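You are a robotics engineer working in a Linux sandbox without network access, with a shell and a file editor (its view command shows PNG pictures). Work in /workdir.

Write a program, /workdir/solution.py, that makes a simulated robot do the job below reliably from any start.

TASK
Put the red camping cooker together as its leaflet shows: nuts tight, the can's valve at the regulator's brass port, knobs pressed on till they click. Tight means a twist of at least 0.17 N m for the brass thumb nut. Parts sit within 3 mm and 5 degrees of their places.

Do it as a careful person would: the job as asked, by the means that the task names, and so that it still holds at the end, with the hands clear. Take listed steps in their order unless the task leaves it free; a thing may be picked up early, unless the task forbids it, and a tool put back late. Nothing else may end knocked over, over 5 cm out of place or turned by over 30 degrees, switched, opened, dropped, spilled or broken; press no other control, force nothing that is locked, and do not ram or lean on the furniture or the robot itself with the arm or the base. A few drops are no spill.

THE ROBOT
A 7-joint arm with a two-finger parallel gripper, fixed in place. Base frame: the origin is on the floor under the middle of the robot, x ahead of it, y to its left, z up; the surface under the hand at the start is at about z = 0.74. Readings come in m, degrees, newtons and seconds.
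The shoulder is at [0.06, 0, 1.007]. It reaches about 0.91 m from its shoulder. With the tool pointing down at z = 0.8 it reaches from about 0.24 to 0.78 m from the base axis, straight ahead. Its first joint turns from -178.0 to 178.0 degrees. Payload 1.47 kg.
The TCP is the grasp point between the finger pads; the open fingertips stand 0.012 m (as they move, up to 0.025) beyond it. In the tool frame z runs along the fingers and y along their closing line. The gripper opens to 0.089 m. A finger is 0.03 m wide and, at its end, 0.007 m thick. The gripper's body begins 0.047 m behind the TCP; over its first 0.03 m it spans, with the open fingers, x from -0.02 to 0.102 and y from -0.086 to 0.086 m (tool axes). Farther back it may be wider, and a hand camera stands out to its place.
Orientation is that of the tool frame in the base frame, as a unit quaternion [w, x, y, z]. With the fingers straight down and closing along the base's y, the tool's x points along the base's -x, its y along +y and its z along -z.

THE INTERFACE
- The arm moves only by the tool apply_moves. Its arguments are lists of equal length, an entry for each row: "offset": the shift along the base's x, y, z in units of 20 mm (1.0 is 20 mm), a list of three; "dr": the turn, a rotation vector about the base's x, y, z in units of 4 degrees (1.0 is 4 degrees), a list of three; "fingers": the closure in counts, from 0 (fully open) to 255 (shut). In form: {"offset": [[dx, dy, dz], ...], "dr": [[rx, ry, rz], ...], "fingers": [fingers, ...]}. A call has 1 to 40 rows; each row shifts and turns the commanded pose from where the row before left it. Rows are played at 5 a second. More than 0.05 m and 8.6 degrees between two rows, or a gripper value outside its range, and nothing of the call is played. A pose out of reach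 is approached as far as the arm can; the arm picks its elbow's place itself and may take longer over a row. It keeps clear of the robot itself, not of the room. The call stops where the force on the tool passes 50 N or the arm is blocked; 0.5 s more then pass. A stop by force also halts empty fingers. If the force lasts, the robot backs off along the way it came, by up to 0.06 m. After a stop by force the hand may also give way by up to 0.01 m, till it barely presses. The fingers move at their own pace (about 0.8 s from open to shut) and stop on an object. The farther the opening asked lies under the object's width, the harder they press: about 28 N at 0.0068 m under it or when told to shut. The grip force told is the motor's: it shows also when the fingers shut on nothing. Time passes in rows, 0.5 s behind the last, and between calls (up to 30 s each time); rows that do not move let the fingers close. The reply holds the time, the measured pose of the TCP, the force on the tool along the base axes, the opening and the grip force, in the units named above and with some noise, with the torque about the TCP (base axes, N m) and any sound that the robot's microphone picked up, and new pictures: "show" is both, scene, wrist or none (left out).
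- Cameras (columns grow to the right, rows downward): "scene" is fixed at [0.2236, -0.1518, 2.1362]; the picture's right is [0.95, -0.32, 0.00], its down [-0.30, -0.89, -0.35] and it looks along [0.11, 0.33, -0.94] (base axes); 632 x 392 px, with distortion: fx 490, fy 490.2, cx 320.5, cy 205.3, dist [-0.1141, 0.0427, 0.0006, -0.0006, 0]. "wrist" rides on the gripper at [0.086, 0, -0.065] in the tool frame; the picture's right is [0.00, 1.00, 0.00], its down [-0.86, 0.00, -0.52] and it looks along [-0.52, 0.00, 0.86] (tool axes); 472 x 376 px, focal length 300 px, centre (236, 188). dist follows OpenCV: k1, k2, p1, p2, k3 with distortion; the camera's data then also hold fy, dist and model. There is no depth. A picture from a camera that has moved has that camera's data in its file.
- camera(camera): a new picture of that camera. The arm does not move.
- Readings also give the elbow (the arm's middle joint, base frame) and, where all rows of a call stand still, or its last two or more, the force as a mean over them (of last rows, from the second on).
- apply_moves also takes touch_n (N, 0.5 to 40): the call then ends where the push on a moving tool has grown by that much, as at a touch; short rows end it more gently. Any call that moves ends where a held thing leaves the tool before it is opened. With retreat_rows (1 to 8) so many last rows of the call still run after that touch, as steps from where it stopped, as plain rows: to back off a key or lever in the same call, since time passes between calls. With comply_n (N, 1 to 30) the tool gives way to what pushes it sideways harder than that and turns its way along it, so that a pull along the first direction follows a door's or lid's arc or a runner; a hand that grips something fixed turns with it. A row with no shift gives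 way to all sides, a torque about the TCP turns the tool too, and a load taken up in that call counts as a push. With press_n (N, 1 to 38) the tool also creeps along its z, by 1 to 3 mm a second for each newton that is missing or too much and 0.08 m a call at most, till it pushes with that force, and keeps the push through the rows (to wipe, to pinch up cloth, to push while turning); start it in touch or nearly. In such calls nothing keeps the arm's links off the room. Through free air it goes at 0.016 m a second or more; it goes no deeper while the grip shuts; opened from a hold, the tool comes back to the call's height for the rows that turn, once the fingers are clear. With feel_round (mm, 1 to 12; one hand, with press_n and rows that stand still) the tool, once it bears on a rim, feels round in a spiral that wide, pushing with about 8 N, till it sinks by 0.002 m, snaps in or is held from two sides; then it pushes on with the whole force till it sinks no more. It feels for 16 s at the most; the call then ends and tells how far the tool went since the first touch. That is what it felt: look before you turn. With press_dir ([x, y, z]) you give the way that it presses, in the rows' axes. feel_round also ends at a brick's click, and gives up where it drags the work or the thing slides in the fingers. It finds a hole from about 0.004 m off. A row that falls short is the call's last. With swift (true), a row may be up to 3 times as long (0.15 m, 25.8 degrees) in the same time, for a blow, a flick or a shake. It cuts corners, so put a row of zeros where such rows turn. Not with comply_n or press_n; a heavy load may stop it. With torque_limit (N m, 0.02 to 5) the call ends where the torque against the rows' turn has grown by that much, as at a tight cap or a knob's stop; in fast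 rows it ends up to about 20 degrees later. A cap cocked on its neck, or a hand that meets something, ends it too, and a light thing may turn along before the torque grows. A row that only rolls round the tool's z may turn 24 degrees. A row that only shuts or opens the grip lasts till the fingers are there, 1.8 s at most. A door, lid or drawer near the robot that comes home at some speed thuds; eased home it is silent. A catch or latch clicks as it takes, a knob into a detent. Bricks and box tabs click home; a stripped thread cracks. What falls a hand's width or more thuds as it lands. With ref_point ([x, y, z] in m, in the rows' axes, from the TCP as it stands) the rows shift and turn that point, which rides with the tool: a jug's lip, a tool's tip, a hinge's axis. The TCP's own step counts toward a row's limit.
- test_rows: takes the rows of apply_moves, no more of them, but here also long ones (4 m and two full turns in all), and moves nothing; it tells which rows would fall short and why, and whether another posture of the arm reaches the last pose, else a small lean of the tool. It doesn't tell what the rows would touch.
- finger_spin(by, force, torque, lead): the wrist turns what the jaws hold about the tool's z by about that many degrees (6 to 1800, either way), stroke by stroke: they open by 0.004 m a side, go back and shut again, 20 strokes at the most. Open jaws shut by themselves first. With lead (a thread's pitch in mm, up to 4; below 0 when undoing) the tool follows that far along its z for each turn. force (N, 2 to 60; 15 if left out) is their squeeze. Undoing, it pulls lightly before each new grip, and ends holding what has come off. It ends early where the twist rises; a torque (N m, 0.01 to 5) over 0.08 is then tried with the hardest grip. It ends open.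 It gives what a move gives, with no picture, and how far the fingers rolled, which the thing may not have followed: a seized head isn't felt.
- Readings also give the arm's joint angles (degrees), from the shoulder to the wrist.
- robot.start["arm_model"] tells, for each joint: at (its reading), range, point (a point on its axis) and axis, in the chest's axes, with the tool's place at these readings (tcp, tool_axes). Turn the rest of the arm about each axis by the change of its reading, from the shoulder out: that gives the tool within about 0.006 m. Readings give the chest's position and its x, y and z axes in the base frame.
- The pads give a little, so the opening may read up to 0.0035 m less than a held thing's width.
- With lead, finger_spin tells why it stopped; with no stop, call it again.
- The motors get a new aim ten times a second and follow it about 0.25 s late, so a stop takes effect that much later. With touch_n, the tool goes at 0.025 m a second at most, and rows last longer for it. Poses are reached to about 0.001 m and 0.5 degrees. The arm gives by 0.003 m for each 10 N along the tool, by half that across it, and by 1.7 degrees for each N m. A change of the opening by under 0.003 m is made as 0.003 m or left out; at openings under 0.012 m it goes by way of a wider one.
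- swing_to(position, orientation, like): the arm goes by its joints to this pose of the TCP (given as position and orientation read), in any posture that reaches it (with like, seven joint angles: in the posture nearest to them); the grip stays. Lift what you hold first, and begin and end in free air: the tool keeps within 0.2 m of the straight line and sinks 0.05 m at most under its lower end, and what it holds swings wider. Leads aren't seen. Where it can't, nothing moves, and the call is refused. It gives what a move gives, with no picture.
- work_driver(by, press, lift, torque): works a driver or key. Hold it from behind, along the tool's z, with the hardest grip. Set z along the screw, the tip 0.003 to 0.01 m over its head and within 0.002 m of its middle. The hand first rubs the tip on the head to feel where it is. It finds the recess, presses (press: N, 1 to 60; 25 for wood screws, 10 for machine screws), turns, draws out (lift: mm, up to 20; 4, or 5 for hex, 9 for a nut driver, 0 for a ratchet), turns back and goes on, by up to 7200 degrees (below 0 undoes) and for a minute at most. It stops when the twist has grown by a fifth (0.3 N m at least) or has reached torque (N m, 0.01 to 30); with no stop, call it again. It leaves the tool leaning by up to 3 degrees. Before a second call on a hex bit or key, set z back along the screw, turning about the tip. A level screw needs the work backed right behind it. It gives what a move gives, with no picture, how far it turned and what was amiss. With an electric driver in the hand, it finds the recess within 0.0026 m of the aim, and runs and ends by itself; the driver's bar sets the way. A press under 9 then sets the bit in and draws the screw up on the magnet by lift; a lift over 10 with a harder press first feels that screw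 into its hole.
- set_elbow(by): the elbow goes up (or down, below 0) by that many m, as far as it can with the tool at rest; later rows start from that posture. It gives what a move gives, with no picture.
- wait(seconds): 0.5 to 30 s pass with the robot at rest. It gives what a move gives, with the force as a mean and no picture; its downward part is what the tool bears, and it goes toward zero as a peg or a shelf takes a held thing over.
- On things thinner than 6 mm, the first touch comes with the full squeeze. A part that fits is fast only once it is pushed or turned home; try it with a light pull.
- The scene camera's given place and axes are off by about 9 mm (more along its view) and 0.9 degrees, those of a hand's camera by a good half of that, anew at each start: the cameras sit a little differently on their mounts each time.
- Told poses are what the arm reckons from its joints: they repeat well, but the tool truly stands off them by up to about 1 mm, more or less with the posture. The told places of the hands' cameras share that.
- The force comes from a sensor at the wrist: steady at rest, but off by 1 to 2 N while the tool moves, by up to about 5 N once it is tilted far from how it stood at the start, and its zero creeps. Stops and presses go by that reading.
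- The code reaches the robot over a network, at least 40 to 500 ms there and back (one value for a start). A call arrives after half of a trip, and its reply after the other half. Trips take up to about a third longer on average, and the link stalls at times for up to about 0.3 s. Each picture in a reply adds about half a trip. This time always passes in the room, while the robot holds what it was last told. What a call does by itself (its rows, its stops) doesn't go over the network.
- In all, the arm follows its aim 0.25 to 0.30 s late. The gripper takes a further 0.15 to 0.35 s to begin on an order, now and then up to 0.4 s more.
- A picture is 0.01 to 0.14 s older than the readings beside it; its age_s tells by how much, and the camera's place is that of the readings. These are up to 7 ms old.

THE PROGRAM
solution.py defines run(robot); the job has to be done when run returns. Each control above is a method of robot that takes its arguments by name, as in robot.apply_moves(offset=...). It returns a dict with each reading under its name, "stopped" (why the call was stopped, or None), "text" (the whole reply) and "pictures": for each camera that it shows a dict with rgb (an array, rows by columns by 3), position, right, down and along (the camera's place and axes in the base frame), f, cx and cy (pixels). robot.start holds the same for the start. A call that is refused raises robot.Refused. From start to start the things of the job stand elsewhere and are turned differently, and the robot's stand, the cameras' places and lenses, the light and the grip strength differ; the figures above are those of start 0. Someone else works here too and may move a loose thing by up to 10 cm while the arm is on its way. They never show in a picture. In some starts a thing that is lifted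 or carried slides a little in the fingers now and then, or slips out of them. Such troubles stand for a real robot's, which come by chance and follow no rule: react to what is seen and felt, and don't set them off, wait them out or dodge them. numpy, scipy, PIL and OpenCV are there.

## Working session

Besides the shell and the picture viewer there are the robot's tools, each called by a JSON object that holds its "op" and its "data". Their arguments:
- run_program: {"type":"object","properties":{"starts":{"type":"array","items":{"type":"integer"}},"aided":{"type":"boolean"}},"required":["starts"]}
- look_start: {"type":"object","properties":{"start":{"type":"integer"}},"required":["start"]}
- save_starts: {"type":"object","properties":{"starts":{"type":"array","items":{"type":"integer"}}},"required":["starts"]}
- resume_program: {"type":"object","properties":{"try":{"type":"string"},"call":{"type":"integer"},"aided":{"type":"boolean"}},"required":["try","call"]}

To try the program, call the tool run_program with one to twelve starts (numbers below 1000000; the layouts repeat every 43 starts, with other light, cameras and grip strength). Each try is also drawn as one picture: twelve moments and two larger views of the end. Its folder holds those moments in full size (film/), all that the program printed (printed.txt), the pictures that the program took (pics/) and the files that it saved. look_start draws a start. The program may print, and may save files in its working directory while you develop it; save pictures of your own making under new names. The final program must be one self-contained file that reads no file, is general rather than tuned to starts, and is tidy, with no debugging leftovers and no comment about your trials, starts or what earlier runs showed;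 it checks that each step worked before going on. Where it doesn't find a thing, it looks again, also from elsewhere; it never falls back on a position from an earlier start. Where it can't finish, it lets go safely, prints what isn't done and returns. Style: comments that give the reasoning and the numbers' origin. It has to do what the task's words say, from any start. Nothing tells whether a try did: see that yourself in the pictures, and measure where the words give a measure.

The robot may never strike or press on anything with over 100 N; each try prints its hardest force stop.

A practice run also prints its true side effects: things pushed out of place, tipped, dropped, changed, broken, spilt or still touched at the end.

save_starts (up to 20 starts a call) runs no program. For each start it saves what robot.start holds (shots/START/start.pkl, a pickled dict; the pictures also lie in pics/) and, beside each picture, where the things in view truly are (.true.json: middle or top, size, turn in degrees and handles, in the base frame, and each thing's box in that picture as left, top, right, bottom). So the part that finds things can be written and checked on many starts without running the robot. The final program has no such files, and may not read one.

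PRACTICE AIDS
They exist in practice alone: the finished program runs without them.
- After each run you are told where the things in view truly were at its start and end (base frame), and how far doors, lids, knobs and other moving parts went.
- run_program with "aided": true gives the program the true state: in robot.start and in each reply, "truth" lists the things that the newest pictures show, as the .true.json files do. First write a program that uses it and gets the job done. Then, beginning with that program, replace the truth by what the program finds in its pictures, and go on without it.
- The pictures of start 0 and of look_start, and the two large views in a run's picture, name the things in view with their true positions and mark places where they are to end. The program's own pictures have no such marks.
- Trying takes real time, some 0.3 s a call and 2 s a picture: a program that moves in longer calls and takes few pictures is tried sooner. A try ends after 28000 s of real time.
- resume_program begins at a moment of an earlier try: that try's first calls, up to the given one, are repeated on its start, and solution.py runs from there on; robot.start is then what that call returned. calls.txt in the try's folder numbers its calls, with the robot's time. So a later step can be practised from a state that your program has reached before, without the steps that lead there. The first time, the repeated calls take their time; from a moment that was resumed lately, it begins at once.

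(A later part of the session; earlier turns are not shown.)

```bash
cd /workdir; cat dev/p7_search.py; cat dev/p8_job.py
```

```text
# ---------------------------------------------------------------- searching

class Plan:
    """The views' edges laid on level planes and averaged: a plan of the place, height by height.

    An edge that truly lies at a plane's height falls on the same spot from every view, while
    edges at other heights smear out.
    """
    CELL = 1.5

    def __init__(self, views, frame, half_x, half_y, hiders=()):
        self.views, self.size = views, (int(2 * half_x / self.CELL), int(2 * half_y / self.CELL))
        self.frame, self.corner = frame, frame @ shift(-half_x, -half_y, 0)
        self.masks, self.levels = [], {}
        for view in views:
            mask = np.zeros(view.image.shape[:2], np.uint8)
            mask[3:-3, 3:-3] = 1
            clouds = [carry(t.pose, t.kind.shape.points) for t in hiders]
            if view.tool is not None:
                clouds += [carry(view.tool, box_corners([box])) for box in hand_boxes(round(view.gap))[[0, 1, 4, 5]]]
            for cloud in clouds:
                cv2.fillConvexPoly(mask, cv2.convexHull(view.project(cloud).clip(-9e3, 9e3).astype(np.int32)), 0)
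            self.masks.append(cv2.erode(mask, np.ones((5, 5))))

    def flatten(self, z, layer):
        """The mean over the views of layer(view, warp), where warp lays a picture on the height z."""
        total, count = 0.0, np.float32(0.5)
        for view, mask in zip(self.views, self.masks):
            to_camera = (inverse(view.pose) @ self.corner @ shift(0, 0, z))[:3, [0, 1, 3]]
            lens = np.array([[view.f, 0, view.centre[0]], [0, view.f, view.centre[1]], [0, 0, 1]])
            warp = partial(cv2.warpPerspective, M=lens @ to_camera * (self.CELL, self.CELL, 1), dsize=self.size,
                           flags=cv2.INTER_LINEAR | cv2.WARP_INVERSE_MAP)
            seen = warp(mask)[..., None]
            total, count = total + seen * layer(view, warp), count + seen
        return total / count

    def level(self, z):
        if z not in self.levels:
            self.levels[z] = self.flatten(z, lambda view, warp: edge_field(warp(view.image), view.floor)[0])
        return self.levels[z]

    def candidates(self, kind, rest, count, yaws=None, taken=()):
        """The likeliest poses of a thing that rests so, off the places of the things in taken.

        Big things are sought on a coarser plan, so that steps of 4 degrees do for all sizes.
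        """
        points, tangents = kind.shape.edges(carry(inverse(rest), (0, 0, 5000)))
        points, tangents = carry(rest, points), tangents @ rest[:3, :3].T
        slopes = np.abs(tangents[:, 2])
        flat = np.flatnonzero(slopes < np.clip(np.median(slopes) + 0.05, 0.3, 0.85))   # steep edges smear out
        flat = flat[np.linspace(0, len(flat) - 1, min(len(flat), 90)).astype(int)]
        points, tangents = points[flat], tangents[flat]
        radius = np.hypot(points[:, 0], points[:, 1]).max()
        coarser = int(max(1, radius / 25 / self.CELL + 0.5))
        cell, rim = coarser * self.CELL, int(radius / coarser / self.CELL) + 2
        heights, width, height = 4 * np.round(points[:, 2] / 4), self.size[0] // coarser, self.size[1] // coarser
        fields = {z: np.pad(cv2.resize(self.level(z)[:height * coarser, :width * coarser], (width, height),
                                       interpolation=cv2.INTER_AREA).transpose(2, 0, 1),
                            ((0, 0), (rim, rim), (rim, rim))) for z in set(heights)}
        if yaws is None:
            yaws = [0] if kind.is_round(rest) else range(0, 360, 4)
        best, best_yaw = np.full((height, width), -1, np.float32), np.zeros((height, width))
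        for yaw in yaws:
            score = np.zeros_like(best)
            cells = np.round(carry(turn("z", yaw), points) / cell).astype(int) + rim
            angles = 2 * (np.arctan2(tangents[:, 1], tangents[:, 0]) + np.radians(yaw + 90))
            for (x, y, _), angle, z in zip(cells, angles, heights):
                for channel, share in zip(fields[z], (np.cos(angle), np.sin(angle))):
                    score = cv2.scaleAdd(channel[y:y + height, x:x + width], share, score)
            best_yaw[score > best] = yaw
            best = np.maximum(best, score)
        paint = self.flatten(np.median(heights), lambda view, warp: warp(np.float32(view.painted(kind.colour)))[..., None])
        best *= np.minimum(1, 0.3 + 8 * cv2.blur(cv2.resize(paint, (width, height)), (2 * rim - 3,) * 2))
        for thing in taken:
            outline = carry(inverse(self.corner) @ thing.pose, thing.kind.shape.points)[:, :2] / cell
            outline = cv2.convexHull(outline.round().astype(np.int32))
            cv2.fillConvexPoly(best, outline, -1)
            cv2.polylines(best, [outline], True, -1, int(14 / cell) + 1)    # no part is narrower than this
        poses = []
        for _ in range(count):
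            y, x = np.unravel_index(best.argmax(), best.shape)
            place = np.array([x, y]) * cell + (cell - self.CELL) / 2
            poses.append(self.corner @ upright(*place, 0, best_yaw[y, x]) @ rest)
            cv2.circle(best, (int(x), int(y)), max(4, rim // 4), -1, -1)
        return poses, cell


def tint(views, kind, pose, blockers=()):
    """The share of a thing's surface in sight that has its colour."""
    skin = kind.shape.skin[len(kind.shape.points):]
    skin, hits = skin[::len(skin) // 150 + 1], []
    for view in views if kind.colour != "any" else ():
        facing = carry(pose, skin[~kind.shape.hides(skin, carry(inverse(pose), view.pose[:3, 3]))])
        u, v = view.project(facing[view.shows(facing, blockers)]).round().astype(int).T
        hits.extend(view.painted(kind.colour)[v, u])
    return float(np.mean(hits)) if hits else 1.0


def overlaps(kind, pose, blockers):
    """Whether a thing at this pose would reach into another, or under the cooker's 4 mm of feet."""
    skin = carry(raised(pose, 5), kind.shape.skin)
    return any(shape.distance(carry(inverse(place), skin)) < -3.5 for shape, place in blockers)


def likeliest(findings):
    """Of pairs (finding, merit), that with the most merit."""
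    return max(findings, key=lambda finding: finding[1])


def sighting(plan, kind, rest, known, yaws=None):
    """The best fit of a thing that rests so, and its merit from 0 to 1: its edges, if its colour is there."""
    poses, cell = plan.candidates(kind, rest, 5, yaws, known)
    found = []
    for pose in poses:
        blockers = hiding(known, pose)
        pose, edges = sharpen(plan.views, kind, pose, 1.5 * cell, blockers)
        # Only small marks tell the plate's quarter turns apart, and the regulator's half turns.
        if kind is DRIP_PLATE:
            turns = [pose, pose @ turn("z", 90)]
            pose = max(turns, key=lambda p: sweep(plan.views, stud_holes_shape(), [p], blockers)[0])
        elif kind is REGULATOR and lean_of(pose) < 1:
            turned = sharpen(plan.views, kind, pose @ turn("z", 180), 3, blockers)
            pose, edges = likeliest([(pose, edges), turned])
        colour = min(1, 0.3 + 7 * tint(plan.views, kind, pose, blockers))
        found.append((pose, 0.0 if overlaps(kind, pose, blockers) else edges * colour))
    return likeliest(found)


def propped(plan, kind, known):
    """The best fit of a thing that leans on a neighbour in whatever way, and the share of its edges found."""
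    views, blockers, poses = plan.views, hiding(known, plan.frame), []
    spins = (0,) if kind.alike is ROUND else range(0, 360, 20)
    for lean, spin, z in itertools.product(range(10, 180, 16), spins, {0, kind.stand}):
        rest = raised(kind.lying(turn("y", lean) @ turn("z", spin)), z)
        poses += plan.candidates(kind, rest, 2, range(0, 360, 10))[0]
    poses = [pose for pose in poses if not overlaps(kind, pose, blockers)]
    fits = [(plan.frame, 0.0)]
    for pose in sorted(poses, key=lambda p: -sweep(views, kind.shape, [p], blockers)[0])[:12]:
        for reaches in ((8, 6, 4), (4, 3, 2, 1.5, 1.5)):
            pose, found = fit(views, kind.shape, pose, np.full(6, 5.0), blockers, shift(carry(pose, kind.middle)), reaches)
        fits.append((pose, found * (tint(views, kind, pose, blockers) > 0.1 and not overlaps(kind, pose, blockers))))
    return likeliest(fits)


def askew(pose):
    """Poses of a pan arm that has tipped in its own plane, as it does in a socket; the given one comes in the middle."""
    return np.array([pose @ shift(PAN_ARM.middle + (x, 0, z)) @ turn("y", a) @ shift(-PAN_ARM.middle)
                     for a in span(56, 4) for x in span(10, 2) for z in span(12, 2)])


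def bored(views, pose, blockers):
    """Above 0 if the views show a knob's dark bore where this pose has it, below 0 if they show a plain face."""
    rings = [carry(pose, [(r * np.cos(a), r * np.sin(a), z) for r in (1, 6) for a in range(6)]) for z in span(2, 1)]
    merit = 0.0
    for view in views:
        eye = carry(inverse(pose), view.pose[:3, 3])
        if eye[2] < -0.35 * np.linalg.norm(eye) and view.shows(rings[2], blockers).all():
            light = np.median(sample(view.image, view.project(rings)).sum(2).reshape(-1, 2, 6), axis=2)
            merit += 0.7 - (light[:, 0] / light[:, 1]).min()
    return merit


def on_print(views, pose, blockers):
    """Slide the leaflet along its foot onto its print, since its pale ends hardly show against the wall.

    The two upper rows of drawings are 400 mm wide and lie 15 mm right of its middle.  Also gives
    how dense the edges are there: about 0.5 on the print, under 0.1 on a bare wall.
    """
    xs = span(600, 5)
    spots = carry(pose @ PAGE, list(itertools.product(xs, range(100, 260, 5), [0])))
    ink = np.max([view.shows(spots, blockers) * np.linalg.norm(sample(view.field, view.project(spots)[None])[0], axis=1)
                  for view in views], axis=0)
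    ink = np.convolve(ink.reshape(len(xs), -1).mean(1), np.full(80, 1 / 80), "same")
    return pose @ shift(xs[ink.argmax()] - 15, 0, 0), ink.max()


def hiding(things, pose):
    """Shapes and poses of those things that stand near enough to hide something at this pose."""
    return [(t.kind.shape, t.pose) for t in things
            if np.linalg.norm(t.pose[:3, 3] - pose[:3, 3]) < 110 + 1.3 * t.kind.shape.radius]


def aim(eye, target, roll=0.0):
    """The tool pose that has the camera at eye look at target; at roll 0 it is on the hand's far side."""
    along = (target - eye) / np.linalg.norm(target - eye)
    right = np.cross(along, turn("z", heading(eye) + roll)[:3, 0])
    right /= np.linalg.norm(right)
    camera = shift(eye)
    camera[:3, :3] = np.array([right, np.cross(along, right), along]).T
    return camera @ inverse(MOUNT)


def reddest_spot(view):
    """Where, within the arm's reach, the view shows the most red at about the cooker's height."""
    spots = view.on_level(np.argwhere(view.painted("red"))[:, ::-1], TABLE + 60)
    spots = spots[np.hypot(spots[:, 0], spots[:, 1]) < 900]
    spots = spots[::len(spots) // 600 + 1]
    if len(spots) < 20:
        return None
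    near = np.linalg.norm(spots[:, None] - spots, axis=2) < 150
    return spots[near[near.sum(1).argmax()]].mean(0)


# ---------------------------------------------------------------- knowing where things are

SURE = 0.5                  # merit from which a sighting counts; chance matches stay under it
FAINT = 0.18                # a fallen thing may show no better than this from afar
# Big things first, so that no small one is found in the details of a big one.
WANTED = (DRIP_PLATE, COVER, RACK, CAN, GUARD, BURNER, BURNER_TOP, FLAME_RING, REGULATOR, BLACK, BLUE, ORANGE, NUT, NUT)


class Scout:
    """Carries the camera about and keeps the room up to date."""

    def __init__(self, robot):
        self.robot = robot
        self.arm = Arm(robot)
        self.room = Room(self.arm)
        self.cooker = None
        self.held, self.grip = None, None       # the thing in the hand, and its pose in the tool frame

    def travel(self, goal, swivel=0):
        load = self.held and (self.held.kind.shape, self.grip)
        for choice in sorted(SWIVELS, key=lambda s: abs(s - swivel)):
            try:
                for joints in self.room.route(goal, choice, self.held, load):
                    self.arm.swing(joints)
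            except NoWay:
                note("noway", choice, self.arm.joints, locals().get("joints"))
                continue
            if self.arm.move(goal, still=1):
                raise Trouble(f"the arm was stopped on its way: {self.arm.reply['stopped']}")
            return
        raise NoWay("the arm found no clear way to a pose")

    def visit(self, goals):
        """A view from the first of these tool poses that the hand can get to with room to spare."""
        joints, margins = self.arm.solve(goals)
        cloud = self.room.cloud(self.held)
        for goal, q, margin in zip(goals, joints, margins):
            if margin > 3 and self.room.clearance(q, self.arm.gap, cloud) > 20:
                try:
                    self.travel(goal)
                except NoWay:
                    continue
                return [self.arm.look()]
        return []

    def gaze(self, target, offset, roll=0.0):
        """A view of the target from this offset, or from nearer the base if that is out of reach."""
        eye = target + offset
        inward = -np.r_[eye[:2], 0] / np.linalg.norm(eye[:2])
        return self.visit([aim(eye + pull * inward, target, roll) for pull in (0, 50, -50, 100, -100, 150, 220, 300)])

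    def close_up(self, target, sides, distance=200):
        """A slanting view of the target from one of these sides (headings), the steeper the better.

        Where a neighbour leaves no room for that, it is taken from 60 mm farther off.
        """
        for reach in (distance, distance + 60):
            goals = []
            for slant, side in itertools.product((31, 15, 45, 60), sides):
                eye = target + carry(turn("z", side) @ turn("y", slant), (0, 0, reach))
                goals += [aim(eye, target, side - heading(eye) + roll) for roll in (0, 180, 90, -90)]
            views = self.visit(sorted(goals, key=lambda goal: lean_of(goal) // 10))
            if views:
                break
        return views

    def find_cooker(self):
        """Look where the scene camera shows red, and failing that all along the front."""
        picture = self.robot.start["pictures"]["scene"]
        guesses = [reddest_spot(View(picture, camera_pose(picture)))]
        guesses += [carry(turn("z", a), (520, 0, TABLE + DECK)) for a in (0, 40, -25, 70)]
        for guess in (g for g in guesses if g is not None):
            # The hand may start close to a wall, so it turns away from there before it unfolds.
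            self.arm.swing(folded(heading(guess), self.arm.joints[6]))
            for _ in range(2):
                views = self.gaze(guess, carry(turn("z", heading(guess)), (450, 0, TABLE + 480)) - guess)
                if not views:
                    break
                # Till it is calibrated, the camera may be 15 mm nearer or farther than is stated.
                plan = Plan(views, upright(*guess[:2], TABLE), 350, 350)
                pose, merit = likeliest(sighting(plan, COOKER, shift(0, 0, z), []) for z in span(16, 8))
                note("cooker", unscrew(pose), merit)
                if merit > 0.58:
                    return raised(pose, TABLE - pose[2, 3])
                guess = reddest_spot(views[0])
                if guess is None:
                    break
        raise Trouble("the cooker was not found")

    def calibrate_camera(self):
        """Find the cooker, and with it how the hand camera truly sits; gives the views taken."""
        for _ in range(3):
            pose, views = self.find_cooker(), []
            self.cooker = Thing(COOKER, pose, mounted=True)
            self.room.things = [self.cooker]
            middle = carry(pose, (0, 0, DECK))
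            for roll, slant in ((0, 0), (90, 0), (90, 31), (0, 31), (-90, 31), (-90, 0)):
                offset = carry(turn("z", heading(middle) + roll) @ turn("y", slant), (0, 0, 320))
                views += self.gaze(middle, offset, roll)
            mount, self.cooker.pose, found = calibrate(views, self.arm.mount, pose)
            note("mount", unscrew(inverse(MOUNT) @ mount), unscrew(self.cooker.pose), len(views), found)
            if len(views) >= 4 and found > 0.82:
                self.arm.mount = mount
                return views
        raise Trouble("the views of the cooker do not agree")

    def overview(self):
        """Views of the whole table.  The hand stays near the cooker, away from any wall."""
        frame = upright(*self.cooker.pose[:2, 3], TABLE, heading(self.cooker.pose[:3, 3]))
        views = []
        for ahead, left in ((-1, -1), (1, -1), (1, 0), (1, 1), (-1, 1), (-1, 0)):
            target = carry(frame, (-20 + 130 * ahead, 290 * left, 0))
            views += self.gaze(target, carry(frame, (-40 + 80 * ahead, 220 * left, 420)) - target)
        return views

    def comb(self):
        """Nearer views of the table, tile by tile."""
        tiles = [(x, y) for x in (-330, -110, 110, 330) for y in (-260, -60, 140) if y < 0 or abs(x) > 200]
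        return [view for x, y in tiles for view in self.gaze(carry(self.room.table, (x, y, 0)), (0, 0, 330))]

    def find_leaflet(self):
        """It stands behind the cooker, where the hand and the forearm have to keep clear of it."""
        table, views = self.room.table, []
        for places in (((-110, 90), (70, -90)), ((-200, -90), (-20, 90), (160, 90))):
            for x, roll in places:
                target = carry(table, (x / 2, 210, 110))
                views += self.gaze(target, carry(table, (x, -130, 450)) - target, roll)
            if views:
                plan = Plan(views, table @ shift(0, TABLE_Y / 2, 0), TABLE_X, TABLE_Y / 2, [self.cooker])
                pose, edges = sighting(plan, LEAFLET, np.eye(4), [self.cooker], range(-20, 21, 2))
                pose, ink = on_print(views, pose, hiding([self.cooker], pose))
                note("leaflet", unscrew(inverse(table) @ pose), edges, ink, len(views))
                if min(edges, ink) > 0.35:
                    self.room.things.append(Thing(LEAFLET, pose))
                    return
        raise Trouble("the leaflet was not found")

    def survey(self):
        """Find the table, the leaflet and every part; parts that stay unfound are sought when they are due."""
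        views = self.calibrate_camera()
        room, cooker = self.room, self.cooker
        frame = upright(*cooker.pose[:2, 3], TABLE, heading(cooker.pose[:3, 3]) - 90)
        for _ in range(2):
            views += self.overview()
            poses, cell = Plan(views, frame, 720, 620, [cooker]).candidates(TABLE_TOP, np.eye(4), 8, range(-90, 90, 2))
            # Its pale edges show faintly, and two of them would also fit with the cooker far from its middle.
            fits = [sharpen(views, TABLE_TOP, pose, 1.5 * cell) for pose in poses]
            table, merit = likeliest((pose, edges - np.linalg.norm((pose - frame)[:3, 3]) / 1500) for pose, edges in fits)
            note("table", unscrew(table), merit)
            if merit > 0.38:
                break
        else:
            raise Trouble("the edges of the table were not found")
        room.set_table(table)
        self.find_leaflet()
        missing = self.identify(views, WANTED)
        if missing:
            self.identify(self.comb(), missing)

    def identify(self, views, kinds, frame=None, half=(TABLE_X + 25, TABLE_Y + 25), fallen=False):
        """Add to the room the things of these kinds that the views show; gives the kinds not found."""
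        room, missing = self.room, []
        hiders = [t for t in room.things if t.kind in (COOKER, LEAFLET)]
        plan = Plan(views, room.table if frame is None else frame, *half, hiders)
        for kind in kinds:
            # The holder is sought together with the pan arms in it.
            stale = [t for t in room.things if kind is RACK and t.kind in (RACK, PAN_ARM) and not t.mounted]
            known = [t for t in room.things if not (t.lost or t in stale or t.kind is CAN_REST)]
            sightings = [sighting(plan, kind, rest, known) for rest in kind.rests(fallen)]
            if fallen and kind.falls:
                self.single_out(kind, sightings)
                continue
            pose, merit = likeliest(sightings)
            new = [Thing(kind, pose)]
            if kind is RACK:
                new, merit = self.racked(views, pose, known, fallen)
            elif kind is CAN and not any(t.kind is CAN_REST for t in room.things):
                room.things.append(Thing(CAN_REST, raised(pose, TABLE - pose[2, 3])))
            note("found", kind, pose, merit)
            if merit < SURE:
                missing.append(kind)
                continue
            for old in [t for t in room.things if t.kind is kind and t.lost][:1]:
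                stale.append(old)
                new[0].tried = old.tried
            room.things = [t for t in room.things if t not in stale] + new
            for thing in (t for t in new if fallen and t.kind is PAN_ARM):
                thing.lost = self.inspect(thing) < 0.48
        return missing

    def single_out(self, kind, sightings):
        """Inspect the sightings of a fallen thing in turn.  The fainter one is, the more proof it takes."""
        lost, spots = [t for t in self.room.things if t.kind is kind and t.lost], []
        for pose, merit in sorted(sightings, key=lambda s: -s[1]):
            spot = carry(pose, kind.middle)
            note("found", kind, pose, merit)
            if merit < FAINT or any(np.linalg.norm(spot - other) < 30 for other in spots):
                continue
            if not lost:
                lost = [Thing(kind, pose, lost=True)]
                self.room.things += lost
            spots.append(spot)
            lost[0].pose = pose
            if self.inspect(lost[0]) > (0.48 if kind is PAN_ARM else 0.8 - np.clip(merit, 0.25, SURE)):
                lost[0].lost = False
                return

    def racked(self, views, pose, known, fallen):
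        """The holder, which may point either way, with the pan arms still in it; and their merit."""
        options, due = [], len(SLOTS) - sum(t.kind is PAN_ARM for t in known)
        for rack in (pose, pose @ turn("z", 180)):
            blockers = hiding(known, rack)
            poses = [best_of(views, PAN_ARM.shape, askew(p), blockers) if fallen else p for p in rack @ SLOTS]
            fits = [sharpen(views, PAN_ARM, p, 2, blockers) for p in poses]
            merits = 1.5 * np.array([merit for _, merit in fits])       # a third of their edges is black on black
            note("racked", 100 * merits)
            filled = sorted(i for i in np.argsort(-merits)[:due] if merits[i] >= 0.6 * abs(merits.max())) or [0]
            options.append(([Thing(RACK, rack)] + [Thing(PAN_ARM, fits[i][0]) for i in filled], merits[filled].mean()))
        return likeliest(options)

    def inspect(self, thing):
        """See from near by and from four sides how a small thing lies; gives the share of its edges found."""
        kind, middle, views = thing.kind, carry(thing.pose, thing.kind.middle), []
        self.arm.fingers(OPEN)
        for side in heading(thing.pose[:3, 1]) + np.array([0, 90, 180, 270]):
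            views += self.close_up(middle, (side, side + 25, side - 25), 170)
        others = self.others(thing)
        blockers = hiding(others, thing.pose)
        if not views:
            return 0.0
        plan = Plan(views, shift(*middle[:2], TABLE), 60, 60, [self.cooker])
        if kind is PAN_ARM:
            thing.pose = best_of(views, kind.shape, askew(thing.pose), blockers)
            found = self.refit(thing, views, 3, np.full(6, 2.0))
        else:
            fits = [sighting(plan, kind, rest, others) for rest in kind.rests(True)]
            thing.pose = likeliest(fits + [sharpen(views, kind, thing.pose, 2, blockers)])[0]
            found = self.refit(thing, views, 0, level(1, 1))
        if found < 0.55:                            # a right pose seldom shows fewer of its edges from so near
            leaning = propped(plan, kind, others)
            note("propped", kind.name, leaning[1], vs_truth(kind, leaning[0]), found)
            if leaning[1] > max(0.5, found + 0.12):
                thing.pose, found = leaning
        if kind in KNOBS:
            ends = thing.pose, thing.pose @ shift(0, 0, kind.shape.box[1, 2]) @ turn("x", 180)
            note("ends", [round(float(bored(views, pose, blockers)), 2) for pose in ends], len(views))
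            thing.pose = max(ends, key=lambda pose: bored(views, pose, blockers))
        return found

    def seek(self, kind):
        """A loose thing of this kind.  One that is lost is sought round its last place, then everywhere."""
        for attempt in range(4):
            due = [t for t in self.room.things if t.kind is kind and not t.mounted]
            lost = [t for t in due if t.lost]
            if due and not lost:
                return due[0]
            if attempt == 3:
                raise Stuck(f"the {kind.name} was not found")
            self.arm.fingers(OPEN)
            if lost and attempt == 0:
                spot = np.r_[lost[0].pose[:2, 3], TABLE]
                views, area = self.gaze(spot, (0, 0, 330)), (shift(spot), (200, 200))
                for side in (90, -90):
                    views += self.close_up(spot, [heading(spot) + side, heading(spot) + 1.6 * side], 300)
            else:
                views, area = self.comb() + (self.overview() if attempt == 2 else []), ()
            # A pan arm has most likely fallen back into its holder, or has been moved along with it.
            if views and kind is PAN_ARM:
                self.identify(views, [RACK], *area, fallen=True)
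            placed = sum(t.kind is kind and not t.lost for t in self.room.things)
            if views and placed < sum(step[0] is kind for step in STEPS):
                self.identify(views, [kind], *area, fallen=True)

    def others(self, thing):
        return [t for t in self.room.things if t is not thing and not t.lost]

    def in_sight(self, thing, view):
        """Whether the view shows enough of the thing's edges to judge by."""
        return len(view.edges(thing.kind.shape, thing.pose, hiding(self.others(thing), thing.pose))[0]) > 15

    def refit(self, thing, views, reach, spread):
        """Fit a thing that is within reach mm of its pose; gives the share of its edges found."""
        shape, blockers = thing.kind.shape, hiding(self.others(thing), thing.pose)
        poses = nearby(thing.pose, reach, 1.0, (0,) if thing.kind.is_round(thing.pose) else span(reach / 2, 2))
        pose, found = fit(views, shape, poses[sweep(views, shape, poses, blockers).argmax()], spread, blockers)
        note("refit", thing, pose, found, views, blockers)
        thing.pose = pose
        return found

    def assembly(self):
        """The cooker with what is on it, as one shape.  Small parts have too much play to lend their edges."""
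        whole = Shape()
        for thing in self.room.things:
            if thing.mounted:
                whole.include(thing.kind.shape, inverse(self.cooker.pose) @ thing.pose, thing.kind.shape.radius > 80)
        return whole

    def move_assembly(self, pose):
        change = pose @ inverse(self.cooker.pose)
        for thing in self.room.things:
            if thing.mounted:
                thing.pose = change @ thing.pose

    def refit_cooker(self, views, newcomer=None):
        """Fit the cooker to views from where the hand works, so that the arm's own error there cancels.

        One close view tells its turn less well than that is known already.  But it is light, and
        pushing a part in may have shifted and turned it.
        """
        whole = self.assembly()
        blockers = [(newcomer.kind.shape, newcomer.pose) if newcomer else (self.held.kind.shape, views[0].tool @ self.grip)]
        if sum(len(view.edges(whole, self.cooker.pose, blockers)[0]) for view in views) < 52:
            return                          # from close over it, the plate in the hand hides all but one edge
        pose, found = fit(views, whole, self.cooker.pose, level(1, 0.3 * (len(views) > 1), 0.7), blockers)
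        shifted = best_of(views, whole, nearby(pose, 8, 1, span(2, 0.5)), blockers)
        if not np.allclose(shifted, pose):
            note("SHIFTED", unscrew(inverse(pose) @ shifted), found)
            pose, found = fit(views, whole, shifted, level(1, 0.5, 0.7), blockers)
        note("refit", self.cooker, pose, found, views, blockers)
        if found > 0.35:
            self.move_assembly(pose)
        elif not newcomer:
            self.cooker.lost = True
            raise Trouble("the cooker is not where it was")

    def refind_cooker(self):
        whole, middle = Kind(COOKER.name, self.assembly(), "red"), carry(self.cooker.pose, (0, 0, DECK))
        views = [view for x in (-90, 90) for view in self.gaze(middle, carry(self.cooker.pose, (x, -90, 450)) - middle)]
        if views:
            pose, merit = sighting(Plan(views, self.cooker.pose, 330, 330), whole, np.eye(4), [], range(-44, 45, 2))
            note("cooker again", unscrew(inverse(self.cooker.pose) @ pose), merit)
            if merit > SURE:
                self.move_assembly(pose)
                self.cooker.lost = False
                return
        raise Trouble("the cooker was not found again")
```

```bash
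cd /workdir; cat dev/p9_work.py; cat /tmp/t2.py; cat dev/x_res.py
```

```text
# ---------------------------------------------------------------- the work

TOUCH = 6.0                 # N; well over the force reading's error in motion, too little to shift a grip
TRIES = 8                   # for each step


class Fitter(Scout):
    """Takes the parts and fits them."""

    def __init__(self, robot):
        super().__init__(robot)
        self.pick, self.origin = None, None     # the latest Grip, and where its thing stood

    def holding(self):
        """Whether the opening is still the held thing's width; the pads give by up to 3.5 mm."""
        return -min(4, 0.6 * self.pick.width) < self.arm.gap - self.pick.width < 3

    def follow(self, view):
        """See how the held thing has moved in the fingers.  A pan arm, seen edge-on, does not show it."""
        thing, kind = self.held, self.held.kind
        thing.pose = view.tool @ self.grip
        if not self.holding():
            raise Trouble(f"the {kind.name} is no longer in the fingers")
        note("arm in hand", self, view)
        if kind is PAN_ARM:
            return
        # Any part may slide down.  Big ones also swing about the pads, and big round ones twist between them.
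        pads = view.tool @ shift(0, 0, tip_depth(self.pick.width) - 6)
        swing, twist = 8 * (kind.shape.radius > 40), 8 * (kind in (GUARD, DRIP_PLATE))
        poses = [raised(pads @ turn("z", a) @ turn("y", b) @ inverse(pads) @ thing.pose, rise)
                 for a in span(twist, 1) for b in span(swing, 2) for rise in span(14, 1)]
        spread = np.array([0.7, 0.4, 0.7, 2 * (kind is GUARD), swing / 8, twist / 4])
        pose, found = fit([view], kind.shape, best_of([view], kind.shape, poses), spread, (), pads, (5, 4, 3, 2, 1.5, 1.5))
        note("held", thing, pose, found, [view], ())
        self.grip = inverse(view.tool) @ pose

    def take(self, thing, pick, least):
        """Look, go down round the thing, look again, close and lift; least is the share of edges to be found."""
        arm, kind, views = self.arm, thing.kind, []
        self.pick = pick
        arm.fingers(wide(pick.width))
        middle, hover = carry(thing.pose, kind.middle), raised(thing.pose @ pick.hand, HOVER)
        if kind is PAN_ARM:
            # From the grip it is seen edge-on, which leaves its place along its length open.
            views = self.close_up(middle, heading(thing.pose[:3, 1]) + np.array([0, 180]))
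        elif self.room.masked(middle, (hover @ arm.mount)[:3, 3]):
            views = self.close_up(middle, heading(middle - self.cooker.pose[:3, 3]) + np.array([0, 60, -60]))
        self.travel(hover, pick.swivel)
        thing.lost = True
        views.append(arm.look())
        if self.refit(thing, views, 6, level(2, 2, 0.5)) < least:
            raise Trouble(f"the {kind.name} is not where it was")
        for height in (HOVER - 12, 6, 0):
            goal = thing.pose @ pick.hand
            if arm.move(raised(goal, height), step=5 if height else 1.5, still=1, touch_n=TOUCH):
                note("met", arm.tool[2, 3] - goal[2, 3])
                if arm.tool[2, 3] > goal[2, 3] + 2:
                    raise Trouble(f"the fingers met something on the way down to the {kind.name}")
                arm.move(raised(arm.tool, 0.7))     # they have only touched the table
        views.append(arm.look())
        if self.in_sight(thing, views[-1]) and self.refit(thing, views[-1:], 0, level(0.3, 0.3)) < 0.3:
            raise Trouble(f"the {kind.name} has moved away")
        self.refit(thing, views, 0, level(1, 1, 0.7))
        arm.fingers(max(0, pick.width - 9))         # 7 mm under the width gives the full 28 N
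        if not self.holding():
            raise Trouble(f"the fingers did not close on the {kind.name}")
        # The jaws centre the thing and square its faces; only the plate's round collar keeps its turn.
        off = unscrew(inverse(arm.tool) @ thing.pose @ pick.hand) * (kind is not GUARD, 0, 1, 0, 1, kind is DRIP_PLATE)
        self.held, self.grip, self.origin = thing, screw(off) @ inverse(pick.hand), thing.pose
        thing.lost = False
        note("grip", self)
        # No part weighs near 12 N, so a greater pull means that it is caught.
        if arm.move(raised(arm.tool, HOVER), step=5, touch_n=12):
            note("lift", arm.reply["stopped"])
            self.let_go()
            thing.lost = True
            raise Trouble(f"the {kind.name} did not come up")

    def bring(self, place, put, on_cooker):
        """Bring the held thing just over place(), which moves as the cooker is refitted; gives the tool's goal."""
        arm, kind = self.arm, self.held.kind
        same = min(kind.alike, key=lambda s: np.abs(s @ inverse(self.grip) - put.hand)[:3, :3].sum())

        def goal():
            return place() @ same @ inverse(self.grip)

        self.travel(raised(goal(), kind.entry + 28), put.swivel)
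        for height in (10, 3):
            view = arm.look()
            self.follow(view)
            if on_cooker:
                self.refit_cooker([view])
            if arm.move(raised(goal(), kind.entry + height), step=5, still=1, touch_n=TOUCH):
                note("early", arm.tool[2, 3] - goal()[2, 3], arm.reply["stopped"])
                break
        return goal()

    def proud(self, goal):
        """How far the held thing is still over its place."""
        if not self.holding():
            raise Trouble(f"the {self.held.kind.name} is no longer in the fingers")
        return self.arm.tool[2, 3] - goal[2, 3]

    def lower(self, goal, short=-3):
        """Go down till the held thing touches, or is only short mm over its place."""
        self.arm.move(raised(goal, short), step=1.2, touch_n=TOUCH)
        note("lowered", self.arm.tool[:3, 3] - goal[:3, 3], self.arm.force, (self.arm.reply["stopped"] or "")[:60])
        return self.proud(goal)

    def push(self, goal, **feeling):
        """Push the held thing down lightly."""
        self.arm.move(still=4, press_n=10, press_dir=[0, 0, -1], **feeling)
        note("felt" if feeling else "pushed", self.arm.tool[:3, 3] - goal[:3, 3], self.arm.force, self.arm.reply["stopped"])
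        return self.proud(goal)

    def let_go(self):
        thing, arm = self.held, self.arm
        thing.pose, self.held = arm.tool @ self.grip, None
        arm.fingers(max(arm.gap, loose(self.pick.width)))
        if lean_of(arm.tool) > 25:                  # slanted fingers may stand under an overhang
            arm.move(arm.tool @ shift(0, 0, -12), step=4)
        arm.move(raised(arm.tool, HOVER), step=8, still=1)

    def set_down(self, spot, put):
        thing = self.held
        self.lower(self.bring(lambda: spot, put, False))
        self.let_go()
        thing.pose = spot

    def fetch(self, kind, seat, least):
        """Get a part of this kind into the hand, held as its seat needs it; gives the Grip to put it with."""
        for _ in range(6):
            thing = self.seek(kind)
            pick, put, spot = self.room.way(thing, seat)
            note("way", kind.name, round(lean_of(thing.pose @ pick.hand)), round(lean_of(put.hand)), pick.cost, put.cost, spot is not None)
            thing.tried += [pick.hand, put.hand]
            fallen = thing.pose[2, 2] < 0.9
            self.take(thing, pick, least)
            if spot is None:
                return put
            self.set_down(spot, put)
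            thing.lost = fallen             # it may have rolled or toppled, or have lain the other way round
        raise Trouble(f"the {kind.name} cannot be held as its place needs it")

    def screw_down(self):
        """Turn the nut down its stud, some 7 turns of 1 mm, till the twist is well over the 0.17 N m asked for.

        With one turn to a call the strokes keep to the middle of the wrist's range.  More would
        drive the wrist to its limit, and the elbow ever farther aside.  The jaws open first, so
        that no pull is left on the wrist: the spin would keep it up and draw the nut off.
        """
        arm = self.arm
        arm.fingers(loose(self.pick.width))
        for _ in range(14):
            stopped = arm.read(self.robot.finger_spin(by=360, force=15, torque=0.25, lead=1.0))
            note("spin", arm.tool[2, 3], stopped, arm.reply.get("heard"), arm.reply.get("fingers rolled"), arm.joints[[2, 6]])
            if stopped and "torque" in stopped:
                return True
            if abs(arm.joints[2]) > 45:
                arm.read(self.robot.set_elbow(by=0.2))
        return False

    def press_home(self, knob):
        """Press on the knob with the shut fingertips, harder and harder, till it clicks.

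        Pushed by its sides it would slide through the pads.  Push fits take up to 35 N.  Of
        leaning fingers the low corner goes on its middle, or they would cock it on its stem.
        """
        arm = self.arm
        top = carry(knob.pose, (0, 0, knob.kind.shape.points[:, 2].max()))
        arm.fingers(0)
        corner = np.clip(-160 * arm.tool[2, 0], -14, 14)
        goal = shift(top - carry(arm.tool, (corner, 0, tip_depth(0)))) @ arm.tool
        arm.move(raised(goal, 8), step=8, still=1, touch_n=TOUCH)
        arm.move(goal, step=1.2, touch_n=TOUCH)
        note("on knob", arm.tool[:3, 3] - goal[:3, 3], arm.force, (arm.reply["stopped"] or "")[:20])
        for force in (*range(8, 39, 3), 38, 38):
            if not arm.clicked:
                # The arm bends outward as it presses, by some 0.5 mm for each newton that it then drags sideways.
                arm.move(shift(0.4 * arm.force * (1, 1, 0)) @ arm.tool, still=5, press_n=force, press_dir=[0, 0, -1])
                note("press", force, arm.tool[:3, 3] - goal[:3, 3], arm.force, arm.reply["stopped"], arm.reply.get("heard"))
        arm.move(raised(goal, 25), step=8)
        arm.fingers(loose(self.pick.width))

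    def fit_in(self, place, put):
        """Put the held part in its place, let go only once it is in, and make it fast if it is to be."""
        arm, thing, kind = self.arm, self.held, self.held.kind
        arm.clicked = False
        # The guard slides its last 5 mm down the collar by itself; lower, the finger inside it would meet the burner top.
        lower = partial(self.lower, short=5) if kind is GUARD else self.lower
        for _ in range(3):
            goal = self.bring(place, put, True)
            # A snug part only needs a push; feeling round with it would drag the cooker along.
            if any(way(goal) < kind.proud for way in (lower, self.push, partial(self.push, feel_round=3))):
                break
            arm.move(raised(goal, kind.entry + 20), step=8)
        else:
            raise Trouble(f"the {kind.name} does not go into its place")
        # A nut that has been turned or a knob that has clicked would lift the cooker if it were taken again.
        thing.mounted = kind is NUT
        tight = kind is not NUT or self.screw_down()
        self.let_go()
        thing.pose = place()
        if not tight:
            raise Trouble(f"a {kind.name} does not get tight")
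        if kind in KNOBS:
            if not arm.clicked:
                self.press_home(thing)
            if not arm.clicked:
                raise Trouble(f"the {kind.name} does not click")
            thing.mounted = True

    def check(self, thing, place):
        """See the part at its place, from two sides, and from more while there is doubt.

        The limits leave a margin to the task's 3 mm and 5 degrees for the error of the fit.
        """
        kind, views = thing.kind, [self.arm.look()]
        side = heading(views[0].pose[:3, 3] - thing.pose[:3, 3])
        for sides in ((90, -90), (-90, 180), (45, 135, -45, -135)):
            views += self.close_up(carry(place(), kind.middle), [side + s for s in sides])
            thing.pose = place()
            self.refit_cooker(views, thing)
            thing.pose = place()
            found = self.refit(thing, views, 3, np.full(6, 1.5))
            off = shift(-kind.middle) @ inverse(place()) @ thing.pose @ shift(kind.middle)
            note("sits", kind.name, unscrew(off), found)
            if found > 0.48 and np.linalg.norm(off[:3, 3]) < 2.4 and lean_of(off) < 4:
                thing.mounted = True
                return
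        thing.lost = self.inspect(thing) < 0.35 if kind is PAN_ARM else found <= 0.48
        raise Trouble(f"the {kind.name} does not sit right")

    def free_hand(self):
        """After a mishap: lift the hand clear, and put what it still holds back where it came from."""
        arm, thing = self.arm, self.held
        arm.move(still=3)                           # empty fingers take a moment to close
        if thing and not self.holding():
            thing.pose, thing.lost, self.held = arm.tool @ self.grip, True, None
            note("DROPPED", self, thing)
        if not self.held:
            arm.fingers(loose(arm.gap))
        if arm.tool[2, 3] < TABLE + 170:
            arm.move(raised(arm.tool, HOVER), step=8, still=1)
        if self.held:
            self.set_down(self.origin, self.pick)

    def mount(self, kind, host_kind, seat):
        """Do one step of the leaflet, and do it again where something went amiss."""
        host, thing = next(t for t in self.room.things if t.kind is host_kind), None

        def place():
            return host.pose @ seat

        for attempt in range(TRIES):
            try:
                if attempt:
                    self.free_hand()
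                if self.cooker.lost:
                    self.refind_cooker()
                put = self.fetch(kind, place(), max(0.38, 0.52 - 0.07 * attempt))
                thing = self.held
                self.fit_in(place, put)
                self.check(thing, place)
                return
            except Trouble as trouble:
                note("TROUBLE", trouble)
                if isinstance(trouble, Stuck) or (thing and thing.mounted) or attempt == TRIES - 1:
                    raise

    def withdraw(self):
        """Leave the hand empty and clear.  What cannot be put back is lowered onto whatever is under it."""
        arm = self.arm
        try:
            self.free_hand()
        except Trouble:
            if self.held:
                arm.move(raised(arm.tool, TABLE - arm.tool[2, 3]), step=5, touch_n=TOUCH)
                self.let_go()
        self.travel(arm.forward(folded(arm.joints[0], arm.joints[6])[None])[0][0])


def run(robot):
    fitter, done = Fitter(robot), 0
    note("job", fitter)
    try:
        fitter.survey()
        for step in STEPS:
            fitter.mount(*step)
            done += 1
        print("The cooker is put together.")
    except Trouble as trouble:
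        print(f"Stopped because {trouble}. Not done:", ", ".join(kind.name for kind, _, _ in STEPS[done:]))
    try:
        fitter.withdraw()
    except Trouble as trouble:
        print(f"The hand could not be drawn back: {trouble}")
    note("end")
exec(open('/workdir/tools/rp.py').read())
log=pickle.load(open('/workdir/runs/052_start111/log.pkl','rb'))
tb=np.array(re.findall(r' table \[(.*?)\]',open('/workdir/runs/050_start111/notes.txt').read())[-1].split(),float)
for i in (8,15,22,29,36):
    e=log[i];arm=Arm(FakeRobot(111));room=Room(arm);room.set_table(screw(tb))
    th=Thing(BURNER,e['before']);room.things=[Thing(KINDS[n],p) for n,p in e['things']]+[th]
    now=BURNER.resting(th.pose);grips=slanted_grips(BURNER,(now,np.eye(4)))
    take=room.grip_finder(th,th.pose,True)
    ends=list(room.stopovers(th))
    print(i,th.pose[:3,3],'axis',heading(th.pose[:3,2]),'radial',heading(th.pose[:3,3]),len(grips),'take',sum(take(g) is not None for g in grips),[(e_[:2,3].round(),sum(room.grip_finder(th,e_,False)(g) is not None for g in grips)) for e_ in ends])
    a,b,spot=room.way(th,room.things[0].pose@STEPS[0][2])
    print('   ->',spot[:3,3],heading(spot[:3,2]),lean_of(spot),'again',sum(room.grip_finder(th,spot,True)(g) is not None for g in grips), 'next seen',log[i+7]['before'][:3,3],heading(log[i+7]['before'][:3,2]))
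def restore(robot, run, start, i, kind):
    "state of the program at log entry i (a drop) of an earlier try"
    import re
    d = f'/workdir/runs/{run:03d}_start{start}'
    log = pickle.load(open(d + '/log.pkl', 'rb')); e, prev = log[i], log[i - 1]
    robot.start['arm_model'] = pickle.load(open(f'/workdir/shots/{start}/start.pkl', 'rb'))['arm_model']
    f = Fitter(robot); note("job", f)
    f.arm.mount = inverse(e['tool']) @ e['cam']
    f.room.set_table(screw(np.array(re.findall(r' table \[(.*?)\]', open(d + '/notes.txt').read())[-1].split(), float)))
    things = [Thing(KINDS[n], p) for n, p in prev['things']]
    for t in things: t.mounted = t.kind is COOKER or t.pose[2, 3] > TABLE + 14
    f.cooker = things[0]; f.room.things = things + [Thing(kind, e['pose'], lost=True)]
    return f
def run(robot):
    burner = robot.start['t'] < 500
    f = restore(robot, 50, 111, 4, BURNER) if burner else restore(robot, 50, 100, 121, PAN_ARM)
    try:
        f.free_hand()
        for step in (STEPS[:1] if burner else STEPS[8:10]): f.mount(*step)
        print('done')
    except Trouble as e: print('failed', e)
    note("end")
```

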